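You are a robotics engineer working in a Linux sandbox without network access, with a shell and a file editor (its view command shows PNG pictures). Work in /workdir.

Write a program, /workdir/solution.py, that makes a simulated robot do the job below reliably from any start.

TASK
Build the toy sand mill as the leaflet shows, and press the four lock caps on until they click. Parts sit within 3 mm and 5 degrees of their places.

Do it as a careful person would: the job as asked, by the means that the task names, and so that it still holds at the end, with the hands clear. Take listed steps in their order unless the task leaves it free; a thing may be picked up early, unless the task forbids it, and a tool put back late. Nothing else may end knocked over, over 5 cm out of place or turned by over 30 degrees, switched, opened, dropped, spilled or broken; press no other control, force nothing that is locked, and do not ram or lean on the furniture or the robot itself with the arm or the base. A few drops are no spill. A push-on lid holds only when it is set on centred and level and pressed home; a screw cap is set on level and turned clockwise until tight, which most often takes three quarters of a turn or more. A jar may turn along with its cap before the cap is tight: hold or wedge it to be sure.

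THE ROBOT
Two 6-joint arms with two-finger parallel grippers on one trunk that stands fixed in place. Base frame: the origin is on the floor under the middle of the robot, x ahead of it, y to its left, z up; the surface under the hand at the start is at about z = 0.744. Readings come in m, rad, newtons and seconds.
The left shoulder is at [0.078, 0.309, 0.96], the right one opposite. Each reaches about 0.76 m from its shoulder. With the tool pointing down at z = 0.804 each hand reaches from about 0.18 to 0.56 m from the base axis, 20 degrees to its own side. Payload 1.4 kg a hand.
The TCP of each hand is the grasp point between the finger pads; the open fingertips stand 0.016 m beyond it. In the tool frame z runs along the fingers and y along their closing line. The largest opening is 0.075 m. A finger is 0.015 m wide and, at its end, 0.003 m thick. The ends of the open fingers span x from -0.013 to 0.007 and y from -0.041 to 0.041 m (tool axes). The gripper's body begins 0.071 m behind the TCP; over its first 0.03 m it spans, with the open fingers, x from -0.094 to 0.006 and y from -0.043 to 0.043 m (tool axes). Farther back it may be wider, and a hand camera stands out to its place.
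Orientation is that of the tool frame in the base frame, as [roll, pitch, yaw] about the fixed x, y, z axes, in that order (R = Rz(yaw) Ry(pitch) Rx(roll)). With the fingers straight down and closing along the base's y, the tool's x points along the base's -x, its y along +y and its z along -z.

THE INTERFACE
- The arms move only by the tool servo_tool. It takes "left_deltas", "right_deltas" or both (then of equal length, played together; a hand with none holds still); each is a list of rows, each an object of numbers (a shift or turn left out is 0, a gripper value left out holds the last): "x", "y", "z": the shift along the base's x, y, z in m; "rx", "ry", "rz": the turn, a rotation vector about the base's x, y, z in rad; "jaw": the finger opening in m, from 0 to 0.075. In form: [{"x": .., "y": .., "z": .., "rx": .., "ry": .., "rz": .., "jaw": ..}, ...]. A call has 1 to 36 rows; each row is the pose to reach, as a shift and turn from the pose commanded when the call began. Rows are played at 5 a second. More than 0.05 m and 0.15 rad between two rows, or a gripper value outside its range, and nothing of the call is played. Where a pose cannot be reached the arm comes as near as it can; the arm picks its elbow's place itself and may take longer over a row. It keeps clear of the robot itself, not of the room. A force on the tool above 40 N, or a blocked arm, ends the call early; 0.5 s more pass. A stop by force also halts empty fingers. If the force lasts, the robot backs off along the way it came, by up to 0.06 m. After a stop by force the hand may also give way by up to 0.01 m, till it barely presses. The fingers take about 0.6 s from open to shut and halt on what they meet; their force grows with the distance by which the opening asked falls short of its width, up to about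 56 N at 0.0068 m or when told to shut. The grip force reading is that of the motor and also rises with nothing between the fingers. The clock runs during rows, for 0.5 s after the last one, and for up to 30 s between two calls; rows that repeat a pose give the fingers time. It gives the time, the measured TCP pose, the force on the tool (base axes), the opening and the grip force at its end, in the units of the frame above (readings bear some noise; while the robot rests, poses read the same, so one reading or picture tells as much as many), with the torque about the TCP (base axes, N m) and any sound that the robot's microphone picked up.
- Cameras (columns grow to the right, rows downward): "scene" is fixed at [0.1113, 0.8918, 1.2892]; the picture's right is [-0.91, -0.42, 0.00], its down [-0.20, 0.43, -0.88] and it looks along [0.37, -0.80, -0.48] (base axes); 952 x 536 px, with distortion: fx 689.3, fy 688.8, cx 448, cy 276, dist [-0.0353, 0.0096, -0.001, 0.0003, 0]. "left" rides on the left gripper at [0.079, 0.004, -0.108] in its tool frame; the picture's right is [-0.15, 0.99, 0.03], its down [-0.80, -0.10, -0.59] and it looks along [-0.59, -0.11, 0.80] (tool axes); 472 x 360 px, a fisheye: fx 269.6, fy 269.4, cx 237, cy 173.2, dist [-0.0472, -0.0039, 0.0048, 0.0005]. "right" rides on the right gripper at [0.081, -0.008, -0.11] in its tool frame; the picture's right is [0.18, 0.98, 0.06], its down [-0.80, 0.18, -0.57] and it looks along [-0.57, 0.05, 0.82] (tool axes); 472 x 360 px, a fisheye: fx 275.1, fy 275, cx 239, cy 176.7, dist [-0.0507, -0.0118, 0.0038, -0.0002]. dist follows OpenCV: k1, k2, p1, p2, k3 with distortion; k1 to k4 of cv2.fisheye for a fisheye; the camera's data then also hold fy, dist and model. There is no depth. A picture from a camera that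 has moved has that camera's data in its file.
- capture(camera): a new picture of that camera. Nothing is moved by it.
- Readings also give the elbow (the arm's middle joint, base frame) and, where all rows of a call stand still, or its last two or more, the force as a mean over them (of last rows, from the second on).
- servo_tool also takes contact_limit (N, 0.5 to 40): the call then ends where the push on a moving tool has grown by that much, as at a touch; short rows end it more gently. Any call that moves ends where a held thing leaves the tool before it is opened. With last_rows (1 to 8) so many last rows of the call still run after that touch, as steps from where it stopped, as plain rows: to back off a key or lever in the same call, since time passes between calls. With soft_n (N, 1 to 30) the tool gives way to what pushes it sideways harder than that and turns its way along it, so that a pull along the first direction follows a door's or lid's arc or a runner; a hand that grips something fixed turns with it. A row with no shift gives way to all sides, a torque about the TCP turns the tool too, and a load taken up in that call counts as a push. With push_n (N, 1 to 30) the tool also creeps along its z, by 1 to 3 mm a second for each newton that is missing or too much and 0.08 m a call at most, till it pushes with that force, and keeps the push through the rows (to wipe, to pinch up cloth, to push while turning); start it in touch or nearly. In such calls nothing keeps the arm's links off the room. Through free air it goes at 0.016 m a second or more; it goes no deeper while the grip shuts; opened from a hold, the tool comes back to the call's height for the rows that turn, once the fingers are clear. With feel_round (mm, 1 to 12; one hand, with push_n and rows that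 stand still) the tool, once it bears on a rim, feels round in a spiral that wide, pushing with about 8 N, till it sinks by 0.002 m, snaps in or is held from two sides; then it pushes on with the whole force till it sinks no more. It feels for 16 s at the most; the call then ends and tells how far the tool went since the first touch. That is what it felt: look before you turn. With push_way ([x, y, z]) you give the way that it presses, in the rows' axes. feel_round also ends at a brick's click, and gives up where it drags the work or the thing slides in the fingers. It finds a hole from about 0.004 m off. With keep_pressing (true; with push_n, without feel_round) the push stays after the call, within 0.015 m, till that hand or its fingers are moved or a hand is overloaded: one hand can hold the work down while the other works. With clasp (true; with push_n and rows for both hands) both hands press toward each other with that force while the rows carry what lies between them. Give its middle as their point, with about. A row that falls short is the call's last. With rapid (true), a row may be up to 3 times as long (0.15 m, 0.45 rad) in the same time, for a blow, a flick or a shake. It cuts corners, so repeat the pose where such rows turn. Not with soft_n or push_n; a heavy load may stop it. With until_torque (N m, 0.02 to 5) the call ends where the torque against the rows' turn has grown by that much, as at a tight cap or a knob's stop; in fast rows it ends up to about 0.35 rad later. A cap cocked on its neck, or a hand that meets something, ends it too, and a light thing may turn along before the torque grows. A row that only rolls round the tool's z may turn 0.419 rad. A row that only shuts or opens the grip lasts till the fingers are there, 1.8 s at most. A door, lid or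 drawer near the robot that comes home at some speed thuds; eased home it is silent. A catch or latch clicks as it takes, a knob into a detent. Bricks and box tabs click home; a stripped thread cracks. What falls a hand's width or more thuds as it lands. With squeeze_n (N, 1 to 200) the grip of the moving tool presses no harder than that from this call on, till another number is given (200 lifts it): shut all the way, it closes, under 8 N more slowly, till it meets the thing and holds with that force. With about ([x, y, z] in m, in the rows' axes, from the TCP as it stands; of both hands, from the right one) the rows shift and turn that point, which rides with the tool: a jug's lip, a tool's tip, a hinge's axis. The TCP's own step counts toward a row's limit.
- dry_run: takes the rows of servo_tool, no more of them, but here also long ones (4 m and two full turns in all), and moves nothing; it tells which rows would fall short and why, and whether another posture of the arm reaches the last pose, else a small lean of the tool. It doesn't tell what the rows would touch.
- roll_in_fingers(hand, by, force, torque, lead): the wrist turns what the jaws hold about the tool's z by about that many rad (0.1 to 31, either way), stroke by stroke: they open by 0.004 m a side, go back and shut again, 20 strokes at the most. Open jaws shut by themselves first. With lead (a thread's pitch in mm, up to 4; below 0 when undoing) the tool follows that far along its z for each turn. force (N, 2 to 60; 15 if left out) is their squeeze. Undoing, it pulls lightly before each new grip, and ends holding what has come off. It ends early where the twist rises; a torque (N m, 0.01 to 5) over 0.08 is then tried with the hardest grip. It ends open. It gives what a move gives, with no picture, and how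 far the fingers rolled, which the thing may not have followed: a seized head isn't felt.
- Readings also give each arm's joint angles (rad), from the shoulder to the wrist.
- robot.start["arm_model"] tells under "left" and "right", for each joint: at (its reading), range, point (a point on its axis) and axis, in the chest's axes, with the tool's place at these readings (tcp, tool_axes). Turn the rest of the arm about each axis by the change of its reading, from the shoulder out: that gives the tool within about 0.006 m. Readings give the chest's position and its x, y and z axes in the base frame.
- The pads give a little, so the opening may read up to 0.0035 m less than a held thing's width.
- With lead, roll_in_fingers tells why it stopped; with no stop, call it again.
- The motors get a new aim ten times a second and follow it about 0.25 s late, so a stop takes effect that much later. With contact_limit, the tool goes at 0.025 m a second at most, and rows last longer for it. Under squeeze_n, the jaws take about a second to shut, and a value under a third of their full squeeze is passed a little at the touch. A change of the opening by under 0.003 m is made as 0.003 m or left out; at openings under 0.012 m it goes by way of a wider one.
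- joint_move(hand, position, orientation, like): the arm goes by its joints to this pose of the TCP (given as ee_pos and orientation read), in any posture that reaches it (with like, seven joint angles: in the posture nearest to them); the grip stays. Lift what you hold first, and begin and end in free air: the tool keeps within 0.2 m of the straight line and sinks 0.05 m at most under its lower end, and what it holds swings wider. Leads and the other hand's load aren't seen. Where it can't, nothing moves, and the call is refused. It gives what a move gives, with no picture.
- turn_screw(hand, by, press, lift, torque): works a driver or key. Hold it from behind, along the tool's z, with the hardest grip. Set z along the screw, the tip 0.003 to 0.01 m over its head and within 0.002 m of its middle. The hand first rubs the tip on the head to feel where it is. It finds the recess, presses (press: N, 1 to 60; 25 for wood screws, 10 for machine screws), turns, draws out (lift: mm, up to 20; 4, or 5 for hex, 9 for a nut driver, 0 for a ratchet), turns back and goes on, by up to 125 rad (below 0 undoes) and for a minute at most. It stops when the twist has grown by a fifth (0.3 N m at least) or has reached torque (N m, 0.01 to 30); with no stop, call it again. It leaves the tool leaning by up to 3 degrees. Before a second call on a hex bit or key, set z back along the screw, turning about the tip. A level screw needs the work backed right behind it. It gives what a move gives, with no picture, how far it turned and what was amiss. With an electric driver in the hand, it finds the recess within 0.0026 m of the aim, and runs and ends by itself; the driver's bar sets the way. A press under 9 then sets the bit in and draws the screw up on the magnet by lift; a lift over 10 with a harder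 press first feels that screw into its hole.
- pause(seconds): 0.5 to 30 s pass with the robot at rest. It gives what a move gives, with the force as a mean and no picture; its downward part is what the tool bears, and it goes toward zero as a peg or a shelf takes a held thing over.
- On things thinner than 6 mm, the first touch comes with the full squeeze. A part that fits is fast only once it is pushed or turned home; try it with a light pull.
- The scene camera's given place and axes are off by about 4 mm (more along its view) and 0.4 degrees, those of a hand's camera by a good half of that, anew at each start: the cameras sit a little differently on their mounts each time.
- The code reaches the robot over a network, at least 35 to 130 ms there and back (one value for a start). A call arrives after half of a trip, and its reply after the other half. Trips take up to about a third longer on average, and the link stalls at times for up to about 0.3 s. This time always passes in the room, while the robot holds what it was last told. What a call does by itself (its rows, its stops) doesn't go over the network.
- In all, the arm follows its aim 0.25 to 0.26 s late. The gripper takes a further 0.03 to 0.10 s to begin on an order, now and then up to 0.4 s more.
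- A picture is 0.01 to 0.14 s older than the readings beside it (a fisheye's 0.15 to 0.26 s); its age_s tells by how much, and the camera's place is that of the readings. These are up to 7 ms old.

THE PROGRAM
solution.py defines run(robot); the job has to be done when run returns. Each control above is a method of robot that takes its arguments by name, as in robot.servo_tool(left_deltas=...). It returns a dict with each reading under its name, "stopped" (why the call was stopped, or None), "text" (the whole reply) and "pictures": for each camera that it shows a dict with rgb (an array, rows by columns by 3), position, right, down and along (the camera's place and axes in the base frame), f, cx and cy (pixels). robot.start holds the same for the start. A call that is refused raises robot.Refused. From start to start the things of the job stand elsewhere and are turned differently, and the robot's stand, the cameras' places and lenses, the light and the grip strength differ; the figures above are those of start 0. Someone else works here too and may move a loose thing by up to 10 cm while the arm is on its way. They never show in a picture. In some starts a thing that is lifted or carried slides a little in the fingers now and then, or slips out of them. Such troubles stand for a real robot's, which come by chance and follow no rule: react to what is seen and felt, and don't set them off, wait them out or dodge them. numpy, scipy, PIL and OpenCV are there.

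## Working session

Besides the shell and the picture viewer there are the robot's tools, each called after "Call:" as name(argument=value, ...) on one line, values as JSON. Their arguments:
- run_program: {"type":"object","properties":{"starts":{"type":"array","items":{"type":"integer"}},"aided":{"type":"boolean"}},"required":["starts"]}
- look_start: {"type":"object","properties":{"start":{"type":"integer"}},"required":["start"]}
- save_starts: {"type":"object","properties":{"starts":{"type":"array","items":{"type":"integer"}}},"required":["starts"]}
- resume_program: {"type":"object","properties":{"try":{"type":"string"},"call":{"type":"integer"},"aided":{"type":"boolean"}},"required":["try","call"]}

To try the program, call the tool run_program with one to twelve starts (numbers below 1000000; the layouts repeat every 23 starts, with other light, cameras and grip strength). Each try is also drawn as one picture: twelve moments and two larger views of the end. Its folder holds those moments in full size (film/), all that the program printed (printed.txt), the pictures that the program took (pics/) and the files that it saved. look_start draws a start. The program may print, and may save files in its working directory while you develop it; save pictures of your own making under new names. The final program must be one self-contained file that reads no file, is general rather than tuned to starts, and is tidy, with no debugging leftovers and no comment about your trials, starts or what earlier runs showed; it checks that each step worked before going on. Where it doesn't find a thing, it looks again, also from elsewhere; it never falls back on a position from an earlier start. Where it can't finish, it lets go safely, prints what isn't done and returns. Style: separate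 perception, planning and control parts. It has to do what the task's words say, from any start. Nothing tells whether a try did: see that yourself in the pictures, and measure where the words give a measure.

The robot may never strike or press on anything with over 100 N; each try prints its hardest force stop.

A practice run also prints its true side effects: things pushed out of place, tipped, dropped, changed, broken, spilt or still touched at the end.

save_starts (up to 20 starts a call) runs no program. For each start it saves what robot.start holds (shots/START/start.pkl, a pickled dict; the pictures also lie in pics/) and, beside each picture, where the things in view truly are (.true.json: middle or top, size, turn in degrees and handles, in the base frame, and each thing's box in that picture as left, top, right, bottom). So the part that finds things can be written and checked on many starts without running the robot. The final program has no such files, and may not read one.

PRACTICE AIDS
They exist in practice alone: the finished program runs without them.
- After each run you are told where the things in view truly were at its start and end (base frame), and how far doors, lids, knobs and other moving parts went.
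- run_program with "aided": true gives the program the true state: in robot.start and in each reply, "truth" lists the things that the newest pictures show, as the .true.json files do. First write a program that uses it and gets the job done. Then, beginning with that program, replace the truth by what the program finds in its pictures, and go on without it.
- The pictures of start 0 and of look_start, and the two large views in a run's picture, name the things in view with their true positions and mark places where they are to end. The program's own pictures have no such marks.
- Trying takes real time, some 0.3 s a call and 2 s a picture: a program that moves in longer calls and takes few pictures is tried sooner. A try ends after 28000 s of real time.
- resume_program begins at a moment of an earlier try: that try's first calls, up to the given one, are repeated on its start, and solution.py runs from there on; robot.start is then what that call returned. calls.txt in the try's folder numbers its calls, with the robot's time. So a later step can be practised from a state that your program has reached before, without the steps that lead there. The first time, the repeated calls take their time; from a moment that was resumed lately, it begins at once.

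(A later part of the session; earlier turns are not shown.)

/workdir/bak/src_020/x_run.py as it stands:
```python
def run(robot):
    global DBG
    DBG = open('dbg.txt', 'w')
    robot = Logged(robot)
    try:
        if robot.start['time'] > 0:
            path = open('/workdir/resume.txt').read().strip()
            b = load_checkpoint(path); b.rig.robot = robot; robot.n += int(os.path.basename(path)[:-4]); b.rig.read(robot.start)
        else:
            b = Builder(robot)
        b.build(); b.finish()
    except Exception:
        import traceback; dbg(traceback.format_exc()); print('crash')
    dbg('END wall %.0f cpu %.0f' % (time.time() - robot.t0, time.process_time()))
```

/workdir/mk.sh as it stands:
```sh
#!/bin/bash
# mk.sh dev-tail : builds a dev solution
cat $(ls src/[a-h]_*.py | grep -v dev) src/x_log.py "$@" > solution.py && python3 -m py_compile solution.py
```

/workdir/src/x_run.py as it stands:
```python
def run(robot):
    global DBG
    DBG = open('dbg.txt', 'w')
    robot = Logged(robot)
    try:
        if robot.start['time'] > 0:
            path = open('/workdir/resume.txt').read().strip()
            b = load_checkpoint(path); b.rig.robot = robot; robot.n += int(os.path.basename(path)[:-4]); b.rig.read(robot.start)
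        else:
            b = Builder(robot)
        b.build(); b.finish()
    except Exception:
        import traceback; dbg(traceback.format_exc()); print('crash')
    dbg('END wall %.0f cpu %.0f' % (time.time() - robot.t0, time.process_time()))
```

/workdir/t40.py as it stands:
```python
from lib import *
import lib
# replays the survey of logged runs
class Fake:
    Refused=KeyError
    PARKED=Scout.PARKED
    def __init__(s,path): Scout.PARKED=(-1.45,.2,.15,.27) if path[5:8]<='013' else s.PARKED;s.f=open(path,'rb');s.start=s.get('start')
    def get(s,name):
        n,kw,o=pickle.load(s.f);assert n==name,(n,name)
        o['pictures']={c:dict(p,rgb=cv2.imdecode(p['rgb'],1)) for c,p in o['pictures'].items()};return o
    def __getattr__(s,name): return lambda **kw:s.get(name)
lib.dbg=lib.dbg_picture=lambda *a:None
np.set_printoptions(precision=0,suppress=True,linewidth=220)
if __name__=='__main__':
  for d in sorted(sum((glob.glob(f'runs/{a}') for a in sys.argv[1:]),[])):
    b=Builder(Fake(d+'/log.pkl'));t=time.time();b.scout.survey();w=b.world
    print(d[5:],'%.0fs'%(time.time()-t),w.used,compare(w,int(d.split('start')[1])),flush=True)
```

```bash
cd /workdir && sed -n '186,571p' src/e_plan.py
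```

```text
class Hold(collections.namedtuple("Hold", "T width cost way seated room", defaults=[PICK_SLACK])):
    """The tool's pose in a part's frame before and after the fingers shut, the side that it comes from, and the
    room for opening them. Without a width, the shut fingers only hook the part."""

    def opening(self, slack):
        return min(self.width + min(slack, self.room), WIDEST) if self.width else 0.0


def handles(kind, up):
    """Places to grip, in mm. The fingertips go past the point by the overlap."""
    if kind == "base":
        for i, j in CORNERS:
            yield Handle((i * PIN_X, j * PIN_Y, PLATE_HEIGHT + 7), EZ, True, 2 * PIN_RADIUS, 4.5, 0)
    elif kind in FRAMES:
        depth, room = (7, 0.014) if kind == "short" and up[2] < 0.9 else (12, PICK_SLACK)
        yield Handle((0, 0, BAR_TOP[kind] - 6), EY, False, 9.5, 11, 0)
        for side in (1, -1):
            yield Handle((side * PIN_X, 0, POST_HEIGHT[kind] - depth), EZ, True, 2 * POST_RADIUS, 7, 2, room=room)
            yield Handle((side * PIN_X, 0, POST_HEIGHT[kind] + 7), EZ, True, 2 * PIN_RADIUS, 5.5, 12)
            if up[2] < 0.9:
                yield Handle((side * PIN_X, 0, depth + 3), EZ, True, 2 * POST_RADIUS, 7, 4, room=room)
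    elif kind in WHEELS:
        yield Handle((0, 0, 0), EY, False, 2 * DRUM_HALF, -5 - DRUM_RADIUS[kind] / 4, 0)
        for side in (1, -1):
            yield Handle((0, side * 38, 0), EY, True, 2 * AXLE_RADIUS, 8, 8, (0, 0.4, -0.4))
    elif kind == "hopper":
        yield Handle((0, 0, SPOUT_HEIGHT / 2), EZ, True, 2 * SPOUT_RADIUS, 4, 3)
        for way in level(unit(circle(1, 24)), 0):
            yield Handle((HOPPER_RADIUS - 1) * way + HOPPER_HEIGHT * EZ, way, False, HOPPER_WALL, 4.2, 0)
    elif kind == "sieve":
        yield Handle((0, 0, 15), EZ, True, 2 * KNOB_RADIUS, 8.5, 0)
        yield Handle((0, 0, 1), EZ, True, 2 * SIEVE_RADIUS, 8, 3)
    elif kind == "cap":
        yield Handle((0, 0, 8), EZ, True, 2 * CAP_RADIUS, 5.7, 0)
        yield Handle((0, 0, CAP_HEIGHT / 2), EZ, False, CAP_HEIGHT, 6.5, 3)
    else:
        yield Handle((0, 0, COLLAR_TOP - 4), EZ, True, 2 * COLLAR_RADIUS, 8.5, 0)


def tool_turn(line, up, tilt):
    """Tool axes with this closing line, tilted about it from pointing down; and that downward direction."""
    down = unit(line * (up @ line) - up)
    back, cos, sin = skew(line) @ down, math.cos(tilt), math.sin(tilt)
    return np.array([cos * back + sin * down, line, cos * down - sin * back]).T, down


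def holds(kind, up, scale):
    """Ways to hold a part with a level closing line; up is given in the part's frame."""
    found = []
    for point, axis, is_round, width, overlap, cost, skews, room in handles(kind, up):
        if not is_round:
            lines = [axis, -axis] if abs(axis @ up) < 0.4 else []
        elif abs(axis @ up) > 0.9:
            lines = [rot(axis * k * math.pi / 12) @ EX for k in range(24)]
        else:
            lines = [unit(np.cross(axis, up)) * side for side in (1, -1)]
        point, way = np.array(point) * scale * MM, EZ if width == HOPPER_WALL else up
        for line, tilt in itertools.product(lines, TILTS):
            R, down = tool_turn(line, way, tilt)
            sink = overlap - 6 * math.cos(tilt) - TIP_HALF * abs(math.sin(tilt))
            tip = overlap * R[:, 2] if overlap < 0 else 6 * R[:, 2] + sink * down
            T = pose((tip - TIP_LENGTH * R[:, 2]) * MM, R)
            hold = Hold(pose(point) @ T, width * MM * scale, cost, way, pose(point) @ T, room)
            found += [hold._replace(T=pose(point, rot(up * angle)) @ T, cost=cost + 15 * abs(angle)) for angle in skews]
    return found


def hooks(kind, up, away, scale):
    """Ways to lay the flank of the shut fingers over an edge of a low part, with the tips pointing this way."""
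    if up[2] > 0.9:
        edges = {"cap": [((CAP_HEIGHT - 4) * EZ + (CAP_RADIUS - 4) * away, 4)],
                 "sieve": [((KNOB_TOP - 1.5) * EZ + (KNOB_RADIUS - 1.5) * away, 1.5)],
                 "deck": [(COLLAR_TOP * EZ - (COLLAR_RADIUS - 2.5) * away, 0)]}.get(kind, [])
    elif kind in FRAMES:
        edges = [(np.array([x, 0, z]), POST_RADIUS) for x in (PIN_X, -PIN_X) for z in (8, POST_HEIGHT[kind] - 8)]
    else:
        edges = [(CAP_HEIGHT / 2 * EZ, CAP_RADIUS)] * (kind == "cap")
    found = []
    for (centre, radius), tilt, overlap, side in itertools.product(edges, TILTS[TILTS > 0.6], (10, 6, 3), (1, -1)):
        R = tool_turn(unit(np.cross(up, away)), up, tilt)[0]
        T = pose((centre * scale - R @ [2.8 + 0.19 * overlap + radius, 0, TIP_LENGTH - overlap]) * MM,
                 R @ rot(EZ * side * math.pi / 2))
        found.append(Hold(T, 0.0, 15 * tilt + 2 * (10 - overlap), up, T))
    return found


class Planner:
    """Plans moves for one part, held or not, in a scene: a list of parts with their poses."""

    RELAY_COST, DRAG = 2.0, 0.05
    RIGHTING = {"cap": (0, 12, 25, 90), "hopper": (0, 12, 95), "sieve": (0, 40, 60)}

    def __init__(self, world, part, scene):
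        self.world, self.part, self.T = world, part, world.where(part)
        self.others = Obstacles(world, [(other, T) for other, T in scene if other is not part])
        self.own = Obstacles(world, [(part, np.eye(4))])
        self.rooms, self.fitting = {}, {}
        if part.holder in HANDS:
            T = inverse(part.node.guess().T)
            hold = Hold(T, world.postures[part.holder].gap + PAD_GIVE, 0.0, EZ, T)
            self.hands, self.options, self.fitting[T.tobytes()] = [part.holder], [hold], True
        else:
            self.hands, self.options = HANDS, holds(part.kind, self.T[2, :3], world.scale)

    @property
    def upright(self):
        return lean_of(self.part.kind, self.T) < 0.4

    @property
    def astray(self):
        return not self.upright or apart(self.T, self.world.resting(self.part, self.T)) > 0.005

    def effort(self, hand, tools, weight=1.0):
        """The cost of reaching a stack of tool poses from above. It grows near limits, with odd tilts, near earlier
        mishaps, and as the arm stretches, which makes fine moves unsure."""
        arm = self.world.arms[hand]
        q = arm.true_joints(tools)
        slack = np.minimum(arm.slack(tools), arm.slack(pose(0.025 * weight * EZ) @ tools) + 0.02)
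        tilt = np.degrees(np.arctan2(-tools[..., 2, 0], -tools[..., 2, 2]))
        cost = (np.maximum(0.35 - slack, 0) / 0.2) ** 2 + weight * ((tilt - 20) / 22) ** 2 + 0.1 * q[..., 5] ** 2
        cost += 0.5 * q[..., 4] ** 2 + 2 * np.maximum(q[..., 2] - 2.3, 0) + 0.4 * np.maximum(1.3 - q[..., 2], 0)
        cost += (0.2 + weight) * (np.maximum(1.05 - q[..., 2], 0) / 0.3) ** 2 + 5 * np.maximum(0.7 - q[..., 2], 0)
        for T in self.part.mishaps[hand]:
            cost += 1.5 * np.exp(-(np.square(tools - T) / np.square([0.5, 0.5, 0.5, 0.08])).sum((-1, -2)))
        return np.where(slack > 0.06, cost, np.inf)

    def fits(self, hold):
        """Whether the gripper is clear of the part itself."""
        key = hold.seated.tobytes()
        if key not in self.fitting:
            fingers = not hold.width or all(self.own.finger_room(hold.seated, hold.opening(gap)) > room
                                            for gap, room in ((0.005, 0.0002), (0.011, 0.0014)))
            self.fitting[key] = fingers and self.own.distance(SHAPES["palm"], hold.seated) > 0.002
        return self.fitting[key]

    def squeeze(self, hand, hold, place, slack):
        """The cost of how narrow it is around the arm with this hold on the part at this pose."""
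        tool, opening = place @ hold.T, hold.opening(slack)
        if not self.fits(hold) or self.others.finger_height(tool, opening) < 0.001:
            return np.inf
        key = (hand, slack, (tool.round(4) + 0.0).tobytes())
        if key not in self.rooms:
            room = np.inf
            for lift in (0.004, 0.022, 0.045):
                if room > 0.002:
                    room = min(room, self.others.room(hand, shifted(tool, lift * EZ), opening))
            self.rooms[key] = room
        room = self.rooms[key]
        return (max(0.01 - room, 0) / 0.004) ** 2 if room > 0.002 else np.inf

    def best_holds(self, hands, options, places, count):
        """Each hand's cheapest holds that work at all places, as (cost, hand, hold, which alternative pose).
        A place is (its alternative poses, finger slack, weight)."""
        tools = [poses[:, None] @ np.reshape([hold.T for hold in options], (-1, 4, 4)) for poses, _, _ in places]
        best = []
        for hand in hands:
            found = []
            bound = sum(self.effort(hand, t, weight) + weight * np.array([hold.cost for hold in options])
                        for t, (_, _, weight) in zip(tools, places))
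            for variant, index in zip(*np.unravel_index(np.argsort(bound, axis=None), bound.shape)):
                cost = bound[variant, index]
                if cost >= (found[-1][0] if len(found) == count else np.inf):
                    break
                for poses, slack, _ in places:
                    if cost < np.inf:
                        cost += self.squeeze(hand, options[index], poses[variant % len(poses)], slack)
                if cost < np.inf:
                    found = sorted(found + [(cost, hand, options[index], variant)], key=lambda f: f[0])[:count]
            best += found
        return sorted(best, key=lambda f: f[0])

    def picks(self, count, options=None, places=()):
        """The best holds where the part is that also work at some further places."""
        options = self.options if options is None else options
        if self.part.holder not in HANDS:
            places = [(self.T[None], PICK_SLACK, 0.3), *places]
        return self.best_holds(self.hands, options, places, count) if places else [(0, self.hands[0], options[0], 0)]

    def endings(self, T):
        """The best holds for fitting the part at this pose."""
        options = [hold for hold in holds(self.part.kind, EZ, self.world.scale) if hold.cost < 5]
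        return self.best_holds(HANDS, options, [(T[None], RELEASE_SLACK, 1.0)], 4)

    def to_seat(self, T, spots, regrip):
        """The first move of the cheapest way to this pose: straight there, or by a new grip on the way."""
        goals, options = T @ symmetries(self.part.kind), [hold for hold in self.options if hold.cost < 5]
        moves = [Move(cost + 99 * regrip, self.part, hand, hold, goals[variant], "fit")
                 for cost, hand, hold, variant in self.picks(1, options, [(goals, RELEASE_SLACK, 1.0)])]
        if not moves or moves[0].cost > self.RELAY_COST + 0.5:
            moves.append(self.relay(self.picks(4), self.endings(T), spots))
        return cheapest(moves)

    def right(self, spots):
        """A move that stands a fallen part up, tips it a step toward that, or lays it where that can be done."""
        now, moves = self.resting(self.T[:3, :3]), []
        for lean, rest, usable in self.tippings(now):
            starts = self.picks(8, usable)
            move = self.relay(starts, self.sequels(rest), spots, rest) if starts else None
            moves.append(move and move._replace(cost=move.cost + 2.4 * lean))
        lay = lambda endings: self.relay(self.picks(4), endings, spots, now)
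        return cheapest(moves) or lay(self.sequels(now)) or lay(None)

    def tippings(self, T):
        """The leans that the part can be tipped to from this pose, each with its pose on the table and the holds
        that allow it. A cap is let go just above the table, which the fingertips would meet first."""
        kind, up = self.part.kind, T[2, :3]
        natural = unit(up * [1, 0, 1]) if kind in WHEELS else EZ
        axes = level(circle(1, 12), 0) if up @ natural < -0.99 else [np.cross(up, natural)]
        leans, options = np.radians(self.RIGHTING.get(kind, (0,))), holds(kind, up, self.world.scale)
        for axis, lean in itertools.product(axes, leans[leans < lean_of(kind, T) - 0.3]):
            rest = shifted(self.resting(turning(natural, EZ) @ rot(unit(axis) * lean)), 0.003 * (kind == "cap") * EZ)
            yield lean, rest, [hold for hold in options if self.clears_table(rest @ hold.seated, hold) and self.fits(hold)]

    def sequels(self, rest):
        """Endings that tip the part further once it has settled from this pose; None if it settles upright."""
        kind, lean = self.part.kind, lean_of(self.part.kind, rest)
        stable = min(LEANS[kind], key=lambda other: abs(other - lean))
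        if not stable:
            return None
        settled = self.resting(rot(unit(np.cross(EZ, rest[:3, 2])) * (stable - lean) * (kind in ROUND)) @ rest[:3, :3])
        onward = {id(hold): hold for _, goal, usable in self.tippings(settled) for hold in usable
                  if self.clears_table(settled @ hold.T, hold) and (goal @ hold.T)[2, 2] < -0.3}
        return [(hold.cost, hand, hold._replace(T=inverse(rest) @ settled @ hold.T), 0)
                for hold in onward.values() for hand in HANDS]

    def drag(self):
        """A move that draws a part which is too far for a grip toward the arm."""
        moves = []
        for hand, swing in itertools.product(HANDS, (-0.45, -0.2, 0, 0.2, 0.45)):
            away = rot(EZ * swing) @ unit((self.T[:3, 3] - self.world.arms[hand].kin.origin) * [1, 1, 0])
            options = hooks(self.part.kind, self.T[2, :3], away @ self.T[:3, :3], self.world.scale)
            moves.append(self.slide(shifted(self.T, -self.DRAG * away), options, [hand]))
        return cheapest(moves)

    def slide(self, goal, options, hands):
        if self.others.distance(self.part.shape, goal, self.world.scale) < 0.008:
            return None
        places = [(self.T[None], PICK_SLACK, 0.3), (goal[None], RELEASE_SLACK, 0.3)]
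        return cheapest(Move(cost, self.part, hand, hold, goal, "slide")
                        for cost, hand, hold, _ in self.best_holds(hands, options, places, 1))

    def clears_table(self, tool, hold):
        heights = [self.others.height(SHAPES[kind], tool) for kind in ("palm", "bracket")]
        return abs(tool[2, 1]) < 0.35 and min(heights + [self.others.finger_height(tool, hold.width)]) > 0.001

    def relay(self, starts, endings, spots, rest=None):
        """The cheapest move, if any, that takes the part by one of the starts and sets it down, upright or resting
        like this, where one of the endings (None: any hold) can be taken."""
        stands, crowding = self.stands(spots, self.resting(np.eye(3)) if rest is None else rest)
        if not starts or not len(stands) or endings == []:
            return None
        turns = symmetries(self.part.kind)[::3 if self.part.kind in ROUND else 1] if rest is None else [np.eye(4)]
        legs = [(RELEASE_SLACK, [(cost, hand, hold._replace(T=hold.seated)) for cost, hand, hold, _ in starts]),
                (PICK_SLACK, [(cost, hand, hold._replace(T=T @ hold.T)) for cost, hand, hold, _ in endings or []
                              for T in turns])][:2 if endings else 1]
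        costs = [np.array([cost + self.effort(hand, stands @ hold.T, 0.3) for cost, hand, hold in choices])
                 for _, choices in legs]
        bound, best = self.RELAY_COST + crowding + sum(leg.min(0) for leg in costs), None
        for index in np.argsort(bound)[:150]:
            cost, chosen = bound[index], [leg[:, index].argmin() for leg in costs]
            if cost >= (best.cost if best else np.inf):
                break
            for (slack, choices), choice in zip(legs, chosen):
                cost += self.squeeze(*choices[choice][1:], stands[index], slack)
            best = cheapest([best, Move(cost, self.part, *starts[chosen[0]][1:3], stands[index], "relay")])
        return best

    def resting(self, turn):
        """The pose in which the part, turned like this, touches the table with its middle over the origin."""
        shape, scale = self.part.shape, self.world.scale
        x, y, _ = turn @ shape.centre * scale
        return pose([-x, -y, self.world.table_height - (shape.corners @ turn[2]).min() * scale], turn)

    def stands(self, spots, rest):
        """Poses in which the part could be set on the table, and the cost of their nearness to other things and
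        to where the table may end."""
        radius = np.hypot(*apply(rest, self.part.shape.corners * self.world.scale).T[:2]).max()
        gaps = cKDTree(self.others.points[:, :2]).query(spots[:, :2])[0] - radius
        outside = np.maximum(radius - spots[:, 3], 0)
        usable = (gaps > 0.012) & (outside < 0.1) & (spots[:, 2] > radius + 0.3 * outside)
        spots, gaps, outside = spots[usable, :2], gaps[usable], outside[usable]
        to_mill = np.linalg.norm(spots - self.world.where(self.world.base)[:2, 3], axis=1)
        crowding = np.maximum(0.045 - gaps, 0) * 20 + np.maximum(0.16 + radius - to_mill, 0) * 10 + to_mill + 150 * outside
        yaws = np.array([pose(turn=rot(EZ * yaw)) @ rest for yaw in np.radians(np.arange(0, 360, 20))])
        stands = np.tile(yaws, (len(spots), 1, 1, 1))
        stands[..., :2, 3] += spots[:, None]
        return stands.reshape(-1, 4, 4), np.repeat(crowding, len(yaws))


def cheapest(moves):
    return min((move for move in moves if move and move.cost < np.inf), key=lambda move: move.cost, default=None)


class Foreman:
    """Chooses the next move: what has to be done ahead for later steps first, then the leaflet's next step."""

    BASE_SHIFT, BASE_TURN, TOO_HARD = 0.035, math.radians(22), 3.6

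    def __init__(self, world, seats, spots):
        self.world, self.seats, self.spots = world, seats, spots
        self.helped, self.base_origin = collections.Counter(), None

    def next_move(self, seat, regrip):
        """Of the parts for a seat, those that have fallen or lie on the mill come first: they may be in the way."""
        world, scene = self.world, self.world.scene()
        held = [part for part, _ in scene if part.holder in HANDS]
        move = None if held else self.base_move() or self.early_move()
        planners = [Planner(world, part, scene) for part in held or self.loose()
                    if part.kind == seat.kind and self.helped[part] < 12]
        for group in ([planner for planner in planners if planner.astray], planners):
            move = move or cheapest(planner.to_seat(seat.actual(world), self.spots, regrip) if held or planner.upright
                                    else planner.right(self.spots) for planner in group)
        if move is not None:
            self.helped[move.part] += move.action != "fit"
        return move

    def loose(self):
        return [part for part in self.world.known() if not part.built]

    def future(self, base):
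        """The steps to come with the base at this pose: each one's part, goal and the mill as it stands by then."""
        world, loose = self.world, self.loose()
        carry = base @ inverse(world.where(world.base))
        mill = [(part, carry @ T) for part, T in world.scene() if part.built]
        for seat in self.seats:
            part = next((part for part in loose if part.kind == seat.kind), None)
            if seat.part is None and part is not None:
                loose.remove(part)
                yield part, carry @ seat.nominal(world), mill
                mill = mill + [(part, carry @ seat.nominal(world))]

    def base_move(self):
        """Slide the bare base a little if some seat is hard or impossible to reach."""
        world, base = self.world, self.world.base
        if any(part.holder is base for part in world.known()) or self.helped[base] >= 3:
            return None

        def hardest(T):
            return max(min([ending[0] for ending in Planner(world, part, mill).endings(goal)], default=99)
                       for part, goal, mill in self.future(T))

        origin = self.base_origin = world.where(base) if self.base_origin is None else self.base_origin
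        now, planner, moves = hardest(world.where(base)), Planner(world, base, world.scene()), []
        for hand, share, turn in itertools.product(HANDS, (1, 0), (-1, 0, 1)) if now > self.TOO_HARD else ():
            way = unit((world.arms[hand].kin.origin - origin[:3, 3]) * [1, 1, 0])
            goal = moved(origin, np.r_[way * share * self.BASE_SHIFT, EZ * turn * self.BASE_TURN])
            move = planner.slide(goal, planner.options, HANDS)
            moves.append(move and move._replace(cost=hardest(goal) + 0.1 * move.cost))
        return cheapest(move for move in moves if move and move.cost < now - 1)

    def early_move(self):
        """Fetch a part that couldn't be taken when its turn comes."""
        steps = list(self.future(self.world.where(self.world.base)))
        for index, (part, _, mill) in enumerate(steps):
            waiting = [(other, self.world.where(other)) for other, _, _ in steps[index:] if other.kind != part.kind]
            if not Planner(self.world, part, mill + waiting).picks(1):
                move = self.fetch(part, steps, self.spots, 2)
                if move is not None and self.helped[move.part] < 8:
                    return move
        return None

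    def fetch(self, part, steps, spots, depth):
        """Bring a part to a handy place, or else take away something that is in the way of that."""
        world, scene = self.world, self.world.scene()
        goal, mill = next((goal, mill) for other, goal, mill in steps if other is part)
        planner, alone = Planner(world, part, scene), Planner(world, part, steps[0][2])
        if planner.picks(1):
            if not planner.upright:
                return planner.right(spots)
            return Planner(world, part, scene + mill).relay(planner.picks(4), Planner(world, part, mill).endings(goal), spots)
        wish = cheapest(Move(cost, part, hand, hold, alone.T, "relay") for cost, hand, hold, _ in alone.picks(1))
        if wish is None and planner.drag():
            return planner.drag()
        wish = wish or alone.drag()
        if wish is None or not depth:
            return None
        lane = np.linspace(alone.T[:2, 3], world.arms[wish.hand].kin.origin[:2], 30)[:12]
        spots = spots[cKDTree(lane).query(spots[:, :2])[0] > 0.12]
        for other, _, _ in steps:
            obstacle = Obstacles(world, [(other, world.where(other))])
            room = min(min(obstacle.room(wish.hand, shifted(T @ wish.hold.T, 0.004 * EZ), wish.hold.opening(PICK_SLACK)),
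                           obstacle.distance(part.shape, T, world.scale) - 0.006) for T in (alone.T, wish.goal))
            move = self.fetch(other, steps, spots, depth - 1) if other is not part and room <= 0.002 else None
            if move is not None:
                return move
        return None
```

```bash
cd /workdir && ls runs/020_start9/ck | sort -n | tail -12 | tr '\n' ' '; c=$(ls runs/020_start9/ck | sort -n | tail -2 | head -1 | sed 's/.pkl//'); python3 t69.py 020_start9:$c 2>&1 | head -20 | cut -c1-200; sed -n '76,115p' src/e_plan.py; sed -n '176,185p' src/e_plan.py
```

```text
363.pkl 423.pkl 453.pkl 475.pkl 496.pkl 518.pkl 540.pkl 562.pkl 584.pkl 605.pkl 627.pkl 648.pkl [ 1.    -0.     0.001] [ 0.01 -1.    0.  ]
0 76 8 8 [] False
12 76 12 12 [] False
25 76 16 16 [] False
90 76 44 44 [] False
any []
0.9827602993767558 0.008287361900271795
-45 -45 -11.6 -8.2 [-9, 89]
-37 -37 2.2 5.8 [7, 102]
-30 -30 2.2 5.8 [21, 111]
-22 -22 2.3 5.9 [36, 120]
-12 -12 2.4 6.0 [54, 128]
0 0 2.6 6.2 [74, 124]
10 10 2.7 6.3 [73, 106]
20 20 2.8 6.4 [70, 85]
30 30 2.9 6.5 [64, 61]
38 38 3.0 6.5 [59, 41]
45 45 3.0 6.6 [53, 22]
50 50 3.1 6.6 [48, 9]
55 55 3.1 6.7 [43, -4]
class Obstacles:
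    """The table, the beam that carries the arms and some parts at given poses, as points."""

    FAR = 0.03
    BEAM = MM * np.array([(x, y, z) for y in range(-BEAM_HALF, BEAM_HALF + 1, 10)
                          for x, z in [(BEAM_FRONT, z) for z in range(BEAM_FOOT, BEAM_TOP, 20)]
                          + [(x, BEAM_TOP) for x in range(BEAM_FRONT, 50, -20)]])

    def __init__(self, world, scene):
        self.world, self.table = world, world.table_height
        self.points = np.vstack([self.BEAM] + [apply(T, part.shape.skin * world.scale) for part, T in scene])
        self.tree = cKDTree(self.points)

    def distance(self, shape, T, scale=1.0):
        near = self.tree.query_ball_point(apply(T, shape.centre * scale), shape.radius * scale + self.FAR)
        local = apply(inverse(T), self.points[near]) / scale
        local = local[((local > shape.low - self.FAR) & (local < shape.high + self.FAR)).all(1)]
        return min(shape.distance(local).min() * scale, self.FAR) if len(local) else self.FAR

    def height(self, shape, T, scale=1.0):
        return (shape.corners @ T[2, :3]).min() * scale + T[2, 3] - self.table

    def finger_room(self, tool, opening):
        return min(self.distance(SHAPES["finger+"], tool @ pose(EY * opening / 2)),
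                   self.distance(SHAPES["finger-"], tool @ pose(-EY * opening / 2)))

    def finger_height(self, tool, opening):
        return min(self.height(SHAPES["finger+"], tool @ pose(EY * opening / 2)),
                   self.height(SHAPES["finger-"], tool @ pose(-EY * opening / 2)))

    def room(self, hand, tool, opening, q=None):
        """The least distance between the arm and the obstacles; its bulky bodies count as 4 mm nearer."""
        arm = self.world.arms[hand]
        q = arm.true_joints(tool) if q is None else q
        carry = tool @ inverse(arm.kin.forward(q))
        bodies = [("palm", tool), ("bracket", tool)] + [(kind, carry @ T) for kind, T in arm.kin.limbs(q)[1:]]
        bulk = min(min(self.distance(SHAPES[kind], T) - 0.004, self.height(SHAPES[kind], T)) for kind, T in bodies)
        return min(bulk, self.finger_room(tool, opening))


# ======================================================================================
# Planning: how to hold a part, and where to take it
# ======================================================================================

PICK_SLACK, RELEASE_SLACK, WIDEST, PAD_GIVE = 0.02, 0.011, 0.075, 0.001
TILTS = np.radians([-45, -37, -30, -22, -12, 0, 10, 20, 30, 38, 45, 50, 55, 60, 64, 68, 72, 76, 80])
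Handle = collections.namedtuple("Handle", "point axis is_round width overlap cost skews room", defaults=[(0,), PICK_SLACK])
Move = collections.namedtuple("Move", "cost part hand hold goal action")
```

View /workdir/v/a.jpg

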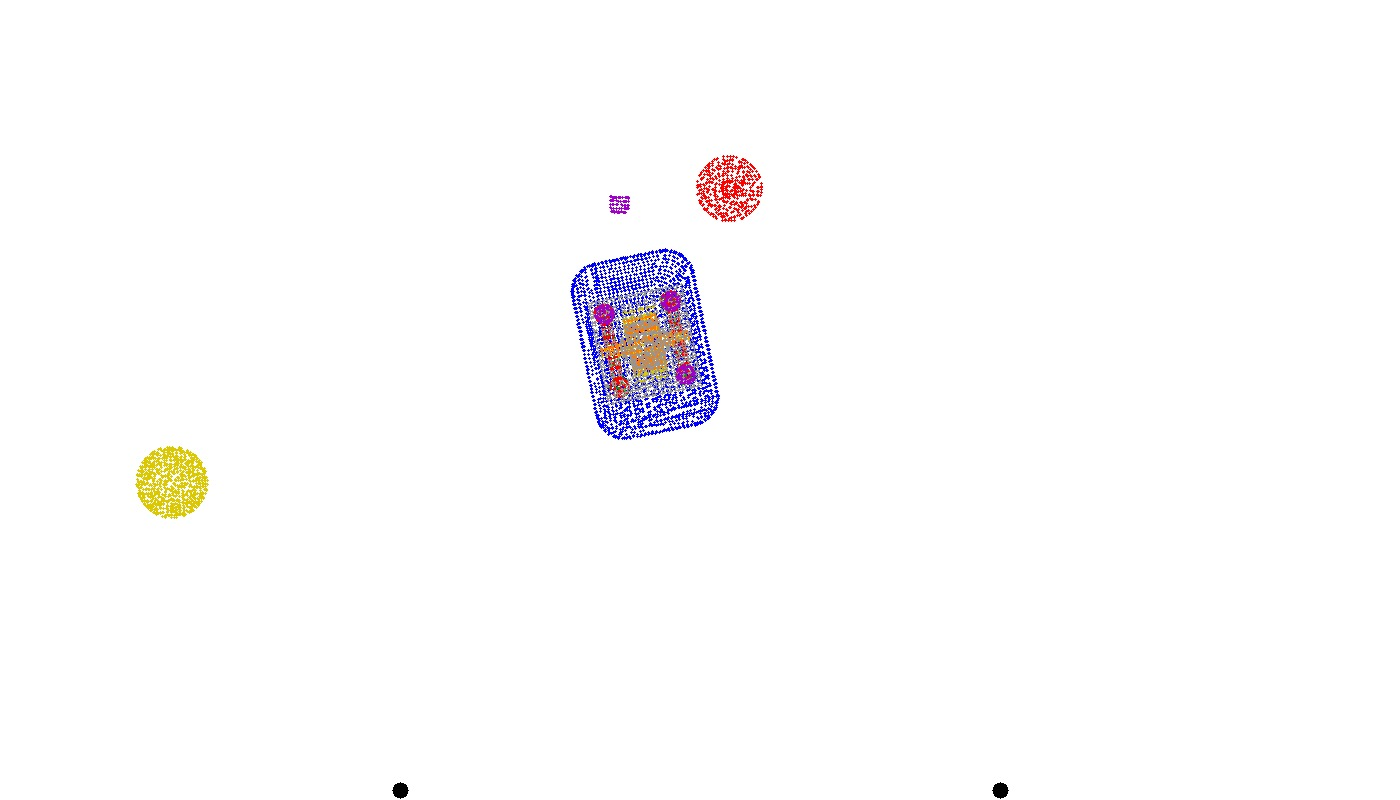

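```bash
cd /workdir && (timeout 560 python3 t40.py '013*' '014*' '015*' > dat/s1.txt 2>&1 & timeout 560 python3 t40.py '016*' '020*' '021*' > dat/s2.txt 2>&1; wait); cat dat/s1.txt dat/s2.txt | awk '{print $1,$4,$5,$(NF-4),$(NF-2)}' | sed 's/_start/_/; s/ dz//' | tr '\n' ';'; ./mk.sh src/x_dbg.py src/x_run.py; df -h /workdir | tail -1
```

```text
013_23 missing [] 1.1 (big);013_24 missing [] 0.6 (hopper);013_25 missing [] 0.8 (hopper);013_31 missing [] 1.0 (big);013_34 missing [] 1.1 (hopper);013_39 missing [] 1.1 (hopper);013_40 missing [] 0.6 (big);013_63 missing [] 0.9 (hopper);014_23 missing [] 1.0 (big);014_27 missing [] 0.7 (base);014_28 missing [] 0.5 (short);014_30 missing [] 0.7 (cap);014_34 missing [] 0.9 (hopper);014_38 missing [] 0.8 (cap);014_44 missing [] 0.7 (tall);014_57 missing [] 1.4 (hopper);015_28 missing [] 0.6 (short);015_34 missing [] 0.9 (hopper);015_51 missing [] 0.7 (short);015_54 missing [] 1.1 (big);015_57 missing [] 1.4 (hopper);015_62 missing [] 1.0 (sieve);015_80 missing [] 1.2 (small);015_86 missing [] 0.9 (hopper);016_0 missing [] 1.0 (big);016_1 missing [] 0.6 (cap);016_2 missing [] 0.6 (cap);016_3 missing [] 0.9 (tall);016_4 missing [] 0.8 (cap);016_6 missing [] 0.7 (sieve);016_7 missing [] 0.7 (cap);016_9 missing [] 0.8 (short);020_0 missing [] 1.3 (big);020_10 missing [] 0.7 (hopper);020_12 missing [] 1.1 (hopper);020_13 missing [] 1.3 (hopper);020_14 missing [] 1.0 (hopper);020_4 missing [] 0.8 (cap);020_6 missing [] 0.7 (sieve);020_9 missing [] 0.8 (short);021_120 missing [] 0.6 (cap);021_123 missing [] 0.9 (hopper);021_126 missing [] 1.1 (hopper);021_131 missing [] 0.9 (hopper);021_132 missing [] 0.9 (hopper);021_133 missing [] 0.7 (cap);021_134 missing [] 0.7 (cap);021_135 missing [] 0.8 (sieve);/dev/vda        252G   22G   60G  27%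 /
```

Call:
run_program(starts=[131,136,137,138,139,140,141,142])

```text
start 131: the program ran to its end; ended at 1081 s after 613 calls; force stops 0; side effects: none; picture: runs/022_start131/film.png
truly, at the start (base frame, m): mill base middle [0.59, -0.016, 0.743], turned -114.0 degrees; short side frame middle [0.439, 0.279, 0.764], turned 5.0 degrees; short side frame middle [0.473, 0.179, 0.764], turned 105.0 degrees; big paddle wheel middle [0.421, -0.126, 0.764], turned 122.0 degrees; tall side frame middle [0.558, 0.363, 0.778], turned 5.0 degrees; tall side frame middle [0.536, 0.202, 0.778], turned -75.0 degrees; small paddle wheel middle [0.443, 0.387, 0.755], turned 113.0 degrees; top deck middle [0.786, -0.198, 0.741], turned 108.0 degrees; sand hopper middle [0.627, -0.297, 0.757], turned 162.0 degrees; hopper sieve middle [0.381, -0.312, 0.742], turned 173.0 degrees; lock cap middle [0.47, -0.193, 0.739], turned -55.0 degrees; lock cap middle [0.622, -0.181, 0.739], turned 30.0 degrees; lock cap middle [0.447, -0.265, 0.739], turned 43.0 degrees; lock cap middle [0.563, -0.337, 0.739], turned -135.0 degrees
truly, at the end (base frame, m): mill base middle [0.556, -0.03, 0.743], turned -132.0 degrees; short side frame middle [0.581, -0.052, 0.775], turned 48.0 degrees; short side frame middle [0.531, -0.008, 0.775], turned -132.0 degrees; big paddle wheel middle [0.557, -0.03, 0.782], turned -132.0 degrees; tall side frame middle [0.581, -0.052, 0.844], turned -132.0 degrees; tall side frame middle [0.531, -0.008, 0.844], turned -132.0 degrees; small paddle wheel middle [0.555, -0.03, 0.846], turned -132.0 degrees; top deck middle [0.555, -0.03, 0.887], turned 48.0 degrees; sand hopper middle [0.555, -0.031, 0.909], turned -173.0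 degrees; hopper sieve middle [0.555, -0.031, 0.94], turned -88.0 degrees; lock cap middle [0.606, -0.025, 0.89], turned -13.0 degrees; lock cap middle [0.506, -0.036, 0.89], turned 32.0 degrees; lock cap middle [0.556, -0.08, 0.89], turned 71.0 degrees
Setback: the top deck isn't where it was
The sand mill is built, and all four caps clicked.

start 136: the program ran to its end; ended at 720 s after 389 calls; force stops 0; side effects: none; picture: runs/022_start136/film.png
truly, at the start (base frame, m): mill base middle [0.422, 0.058, 0.761], turned -135.0 degrees; short side frame middle [0.397, 0.236, 0.782], turned 46.0 degrees; short side frame middle [0.614, 0.414, 0.782], turned 159.0 degrees; big paddle wheel middle [0.397, 0.396, 0.782], turned -123.0 degrees; tall side frame middle [0.331, 0.267, 0.796], turned -114.0 degrees; tall side frame middle [0.483, 0.227, 0.796], turned -92.0 degrees; small paddle wheel middle [0.544, -0.313, 0.773], turned -89.0 degrees; top deck middle [0.624, 0.077, 0.759], turned -86.0 degrees; sand hopper middle [0.578, -0.062, 0.775], turned -44.0 degrees; hopper sieve middle [0.413, -0.11, 0.76], turned 176.0 degrees; lock cap middle [0.372, -0.319, 0.756], turned -173.0 degrees; lock cap middle [0.496, -0.238, 0.756], turned 164.0 degrees; lock cap middle [0.373, -0.199, 0.756], turned -46.0 degrees; lock cap middle [0.264, -0.286, 0.756], turned -155.0 degrees
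truly, at the end (base frame, m): mill base middle [0.422, 0.058, 0.761], turned -135.0 degrees; short side frame middle [0.399, 0.081, 0.793], turned 45.0 degrees; short side frame middle [0.446, 0.034, 0.793], turned -135.0 degrees; big paddle wheel middle [0.423, 0.057, 0.799], turned -135.0 degrees; tall side frame middle [0.445, 0.033, 0.861], turned -135.0 degrees; tall side frame middle [0.399, 0.081, 0.861], turned 45.0 degrees; small paddle wheel middle [0.423, 0.057, 0.863], turned 44.0 degrees; top deck middle [0.421, 0.057, 0.903], turned -135.0 degrees; sand hopper middle [0.421, 0.057, 0.926], turned -26.0 degrees; hopper sieve middle [0.422, 0.057, 0.956], turned -169.0 degrees; lock cap middle [0.419, 0.007, 0.907], turned -84.0 degrees; lock cap middle [0.372, 0.055, 0.907], turned -164.0 degrees; lock cap middle [0.472, 0.06, 0.907], turned -42.0 degrees; lock cap middle [0.425, 0.107, 0.907], turned -120.0 degrees
The sand mill is built, and all four caps clicked.

start 137: the program ran to its end; ended at 754 s after 442 calls; force stops 0; side effects: none; picture: runs/022_start137/film.png
truly, at the start (base frame, m): mill base middle [0.335, 0.112, 0.744], turned 173.0 degrees; short side frame middle [0.471, 0.276, 0.766], turned 97.0 degrees; short side frame middle [0.403, 0.438, 0.766], turned 80.0 degrees; big paddle wheel middle [0.545, -0.393, 0.766], turned -11.0 degrees; tall side frame middle [0.393, 0.274, 0.781], turned -92.0 degrees; tall side frame middle [0.538, 0.035, 0.781], turned 51.0 degrees; small paddle wheel middle [0.518, 0.468, 0.757], turned -112.0 degrees; top deck middle [0.567, -0.195, 0.742], turned -11.0 degrees; sand hopper middle [0.416, -0.145, 0.759], turned 92.0 degrees; hopper sieve middle [0.333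, -0.431, 0.743], turned 48.0 degrees; lock cap middle [0.501, -0.272, 0.74], turned 17.0 degrees; lock cap middle [0.31, -0.154, 0.74], turned 102.0 degrees; lock cap middle [0.322, -0.054, 0.74], turned 156.0 degrees; lock cap middle [0.306, 0.01, 0.74], turned 135.0 degrees
truly, at the end (base frame, m): mill base middle [0.336, 0.111, 0.744], turned 173.0 degrees; short side frame middle [0.331, 0.076, 0.778], turned 173.0 degrees; short side frame middle [0.34, 0.146, 0.778], turned -7.0 degrees; big paddle wheel middle [0.337, 0.111, 0.785], turned -7.0 degrees; tall side frame middle [0.332, 0.076, 0.849], turned -7.0 degrees; tall side frame middle [0.34, 0.146, 0.849], turned -7.0 degrees; small paddle wheel middle [0.337, 0.111, 0.852], turned 173.0 degrees; top deck middle [0.336, 0.111, 0.894], turned -7.0 degrees; sand hopper middle [0.337, 0.111, 0.917], turned 141.0 degrees; hopper sieve middle [0.337, 0.111, 0.949], turned 67.0 degrees; lock cap middle [0.302, 0.151, 0.898], turned 86.0 degrees; lock cap middle [0.379, 0.141, 0.898], turned 151.0 degrees; lock cap middle [0.293, 0.081, 0.898], turned -168.0 degrees
Setback: the big paddle wheel isn't where it was
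The sand mill is built, and all four caps clicked.

start 138: the program ran to its end; ended at 909 s after 534 calls; force stops 0; side effects: none; picture: runs/022_start138/film.png
truly, at the start (base frame, m): mill base middle [0.445, 0.115, 0.756], turned 86.0 degrees; short side frame middle [0.636, 0.216, 0.778], turned -39.0 degrees; short side frame middle [0.557, 0.429, 0.778], turned -177.0 degrees; big paddle wheel middle [0.702, -0.279, 0.778], turned 176.0 degrees; tall side frame middle [0.481, 0.292, 0.793], turned -94.0 degrees; tall side frame middle [0.552, 0.32, 0.793], turned -105.0 degrees; small paddle wheel middle [0.325, 0.208, 0.769], turned 13.0 degrees; top deck middle [0.515, -0.144, 0.755], turned -50.0 degrees; sand hopper middle [0.347, 0.348, 0.771], turned 26.0 degrees; hopper sieve middle [0.485, -0.26, 0.755], turned -42.0 degrees; lock cap middle [0.365, -0.206, 0.752], turned 38.0 degrees; lock cap middle [0.385, -0.132, 0.752], turned -153.0 degrees; lock cap middle [0.603, -0.322, 0.752], turned 87.0 degrees; lock cap middle [0.347, 0.054, 0.752], turned 90.0 degrees
truly, at the end (base frame, m): mill base middle [0.444, 0.115, 0.756], turned 85.0 degrees; short side frame middle [0.479, 0.112, 0.79], turned -95.0 degrees; short side frame middle [0.41, 0.118, 0.79], turned 85.0 degrees; big paddle wheel middle [0.446, 0.115, 0.796], turned -95.0 degrees; tall side frame middle [0.479, 0.112, 0.86], turned 84.0 degrees; tall side frame middle [0.41, 0.118, 0.86], turned 85.0 degrees; small paddle wheel middle [0.445, 0.116, 0.862], turned -96.0 degrees; top deck middle [0.444, 0.116, 0.904], turned -95.0 degrees; sand hopper middle [0.444, 0.115, 0.927], turned 31.0 degrees; hopper sieve middle [0.444, 0.114,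 0.958], turned -6.0 degrees; lock cap middle [0.475, 0.074, 0.907], turned 75.0 degrees; lock cap middle [0.407, 0.08, 0.907], turned -165.0 degrees; lock cap middle [0.414, 0.156, 0.907], turned -165.0 degrees; lock cap middle [0.482, 0.15, 0.907], turned 77.0 degrees
Setback: the lock cap doesn't go in
The sand mill is built, and all four caps clicked.

start 139: the program ran to its end; ended at 886 s after 504 calls; force stops 0; side effects: none; picture: runs/022_start139/film.png
truly, at the start (base frame, m): mill base middle [0.482, -0.018, 0.75], turned 172.0 degrees; short side frame middle [0.517, 0.129, 0.772], turned -113.0 degrees; short side frame middle [0.581, 0.14, 0.772], turned -97.0 degrees; big paddle wheel middle [0.64, -0.13, 0.772], turned 72.0 degrees; tall side frame middle [0.492, 0.388, 0.787], turned -108.0 degrees; tall side frame middle [0.458, 0.2, 0.787], turned -56.0 degrees; small paddle wheel middle [0.702, 0.321, 0.763], turned 114.0 degrees; top deck middle [0.399, -0.439, 0.749], turned -56.0 degrees; sand hopper middle [0.713, -0.493, 0.765], turned -105.0 degrees; hopper sieve middle [0.407, -0.312, 0.75], turned 137.0 degrees; lock cap middle [0.356, -0.277, 0.746], turned -159.0 degrees; lock cap middle [0.533, -0.157, 0.746], turned -63.0 degrees; lock cap middle [0.512, -0.434, 0.746], turned -87.0 degrees; lock cap middle [0.546, -0.294, 0.746], turned -46.0 degrees
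truly, at the end (base frame, m): mill base middle [0.482, -0.018, 0.75], turned 172.0 degrees; short side frame middle [0.487, 0.016, 0.784], turned 172.0 degrees; short side frame middle [0.477, -0.052, 0.784], turned 172.0 degrees; big paddle wheel middle [0.482, -0.018, 0.79], turned -7.0 degrees; tall side frame middle [0.477, -0.051, 0.853], turned 172.0 degrees; tall side frame middle [0.487, 0.016, 0.853], turned -8.0 degrees; small paddle wheel middle [0.482, -0.018, 0.856], turned -7.0 degrees; top deck middle [0.482, -0.018, 0.897], turned -8.0 degrees; sand hopper middle [0.483, -0.018, 0.919], turned -63.0 degrees; hopper sieve middle [0.483, -0.018, 0.951], turned 119.0 degrees; lock cap middle [0.525, 0.011, 0.9], turned -79.0 degrees; lock cap middle [0.515, -0.057, 0.9], turned -6.0 degrees; lock cap middle [0.449, 0.021, 0.9], turned -37.0 degrees; lock cap middle [0.44, -0.046, 0.9], turned -51.0 degrees
Setback: the tall side frame isn't where it was
The sand mill is built, and all four caps clicked.

start 140: the program ran to its end; ended at 673 s after 407 calls; force stops 0; side effects: none; picture: runs/022_start140/film.png
truly, at the start (base frame, m): mill base middle [0.564, 0.124, 0.748], turned -64.0 degrees; short side frame middle [0.552, 0.365, 0.771], turned 81.0 degrees; short side frame middle [0.658, 0.406, 0.771], turned -107.0 degrees; big paddle wheel middle [0.331, -0.16, 0.771], turned -75.0 degrees; tall side frame middle [0.473, 0.367, 0.785], turned -59.0 degrees; tall side frame middle [0.304, 0.343, 0.785], turned 52.0 degrees; small paddle wheel middle [0.387, 0.201, 0.762], turned -14.0 degrees; top deck middle [0.529, -0.191, 0.747], turned 130.0 degrees; sand hopper middle [0.41, 0.482, 0.763], turned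 97.0 degrees; hopper sieve middle [0.364, -0.026, 0.747], turned 163.0 degrees; lock cap middle [0.666, -0.074, 0.744], turned -110.0 degrees; lock cap middle [0.521, -0.096, 0.744], turned -17.0 degrees; lock cap middle [0.394, 0.033, 0.744], turned -109.0 degrees; lock cap middle [0.369, 0.069, 0.744], turned 83.0 degrees
truly, at the end (base frame, m): mill base middle [0.564, 0.124, 0.748], turned -64.0 degrees; short side frame middle [0.532, 0.109, 0.783], turned -64.0 degrees; short side frame middle [0.595, 0.139, 0.783], turned -64.0 degrees; big paddle wheel middle [0.564, 0.124, 0.789], turned -64.0 degrees; tall side frame middle [0.532, 0.109, 0.854], turned -64.0 degrees; tall side frame middle [0.595, 0.14, 0.854], turned 116.0 degrees; small paddle wheel middle [0.562, 0.124, 0.856], turned -64.0 degrees; top deck middle [0.563, 0.124, 0.899], turned 116.0 degrees; sand hopper middle [0.563, 0.124, 0.922], turned 41.0 degrees; hopper sieve middle [0.562, 0.124, 0.954], turned -173.0 degrees; lock cap middle [0.549, 0.074, 0.902], turned -97.0 degrees; lock cap middle [0.612, 0.104, 0.902], turned 11.0 degrees; lock cap middle [0.578, 0.175, 0.902], turned -117.0 degrees; lock cap middle [0.515, 0.144, 0.902], turned 103.0 degrees
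The sand mill is built, and all four caps clicked.

start 141: the program ran to its end; ended at 745 s after 423 calls; force stops 0; side effects: none; picture: runs/022_start141/film.png
truly, at the start (base frame, m): mill base middle [0.451, 0.073, 0.758], turned -79.0 degrees; short side frame middle [0.595, 0.223, 0.781], turned 10.0 degrees; short side frame middle [0.472, 0.27, 0.781], turned -94.0 degrees; big paddle wheel middle [0.36, -0.291, 0.78], turned 81.0 degrees; tall side frame middle [0.434, 0.299, 0.795], turned -98.0 degrees; tall side frame middle [0.498, 0.503, 0.795], turned -172.0 degrees; small paddle wheel middle [0.488, -0.335, 0.771], turned -164.0 degrees; top deck middle [0.487, -0.114, 0.756], turned -45.0 degrees; sand hopper middle [0.336, 0.256, 0.773], turned 23.0 degrees; hopper sieve middle [0.303, -0.1, 0.757], turned 22.0 degrees; lock cap middle [0.255, 0.098, 0.754], turned 51.0 degrees; lock cap middle [0.301, -0.227, 0.754], turned 147.0 degrees; lock cap middle [0.286, 0.007, 0.754], turned -34.0 degrees; lock cap middle [0.268, -0.284, 0.754], turned 4.0 degrees
truly, at the end (base frame, m): mill base middle [0.451, 0.074, 0.758], turned -79.0 degrees; short side frame middle [0.416, 0.067, 0.792], turned -79.0 degrees; short side frame middle [0.485, 0.081, 0.792], turned -79.0 degrees; big paddle wheel middle [0.451, 0.074, 0.799], turned 101.0 degrees; tall side frame middle [0.485, 0.081, 0.864], turned 101.0 degrees; tall side frame middle [0.416, 0.067, 0.864], turned 101.0 degrees; small paddle wheel middle [0.452, 0.074, 0.867], turned 101.0 degrees; top deck middle [0.45, 0.074, 0.909], turned -79.0 degrees; sand hopper middle [0.451, 0.074, 0.933], turned 51.0 degrees; hopper sieve middle [0.45, 0.074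, 0.965], turned 50.0 degrees; lock cap middle [0.477, 0.119, 0.913], turned -178.0 degrees; lock cap middle [0.493, 0.042, 0.913], turned 135.0 degrees; lock cap middle [0.423, 0.028, 0.913], turned -21.0 degrees; lock cap middle [0.408, 0.106, 0.913], turned 81.0 degrees
Setback: the top deck has moved
Setback: the top deck has moved
The sand mill is built, and all four caps clicked.

start 142: the program ran to its end; ended at 801 s after 437 calls; force stops 0; side effects: none; picture: runs/022_start142/film.png
truly, at the start (base frame, m): mill base middle [0.535, 0.224, 0.762], turned -175.0 degrees; short side frame middle [0.531, 0.437, 0.784], turned -56.0 degrees; short side frame middle [0.281, 0.247, 0.784], turned -21.0 degrees; big paddle wheel middle [0.232, 0.501, 0.784], turned -25.0 degrees; tall side frame middle [0.452, 0.602, 0.798], turned 90.0 degrees; tall side frame middle [0.315, 0.463, 0.798], turned -58.0 degrees; small paddle wheel middle [0.42, 0.488, 0.775], turned -66.0 degrees; top deck middle [0.616, -0.013, 0.76], turned 137.0 degrees; sand hopper middle [0.266, -0.141, 0.776], turned -131.0 degrees; hopper sieve middle [0.398, 0.013, 0.761], turned -65.0 degrees; lock cap middle [0.435, -0.272, 0.758], turned -35.0 degrees; lock cap middle [0.358, 0.175, 0.758], turned 102.0 degrees; lock cap middle [0.279, -0.031, 0.758], turned 144.0 degrees; lock cap middle [0.346, 0.112, 0.758], turned 16.0 degrees; leaflet middle [0.746, 0.329, 0.882], turned -86.0 degrees
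truly, at the end (base frame, m): mill base middle [0.535, 0.224, 0.762], turned -175.0 degrees; short side frame middle [0.532, 0.258, 0.795], turned 5.0 degrees; short side frame middle [0.538, 0.19, 0.795], turned 5.0 degrees; big paddle wheel middle [0.534, 0.224, 0.802], turned 6.0 degrees; tall side frame middle [0.531, 0.258, 0.865], turned 5.0 degrees; tall side frame middle [0.538, 0.19, 0.865], turned -175.0 degrees; small paddle wheel middle [0.535, 0.224, 0.867], turned -174.0 degrees; top deck middle [0.534, 0.224, 0.908], turned -175.0 degrees; sand hopper middle [0.534, 0.224, 0.931], turned -87.0 degrees; hopper sieve middle [0.534, 0.224, 0.962], turned -33.0 degrees; lock cap middle [0.494, 0.254, 0.912], turned 86.0 degrees; lock cap middle [0.576, 0.193, 0.912], turned 70.0 degrees; lock cap middle [0.5, 0.187, 0.912], turned -78.0 degrees; lock cap middle [0.569, 0.261, 0.912], turned 0.0 degrees
Setback: no way is seen to fit a top deck
Setback: the lock cap isn't where it was
The sand mill is built, and all four caps clicked.
```

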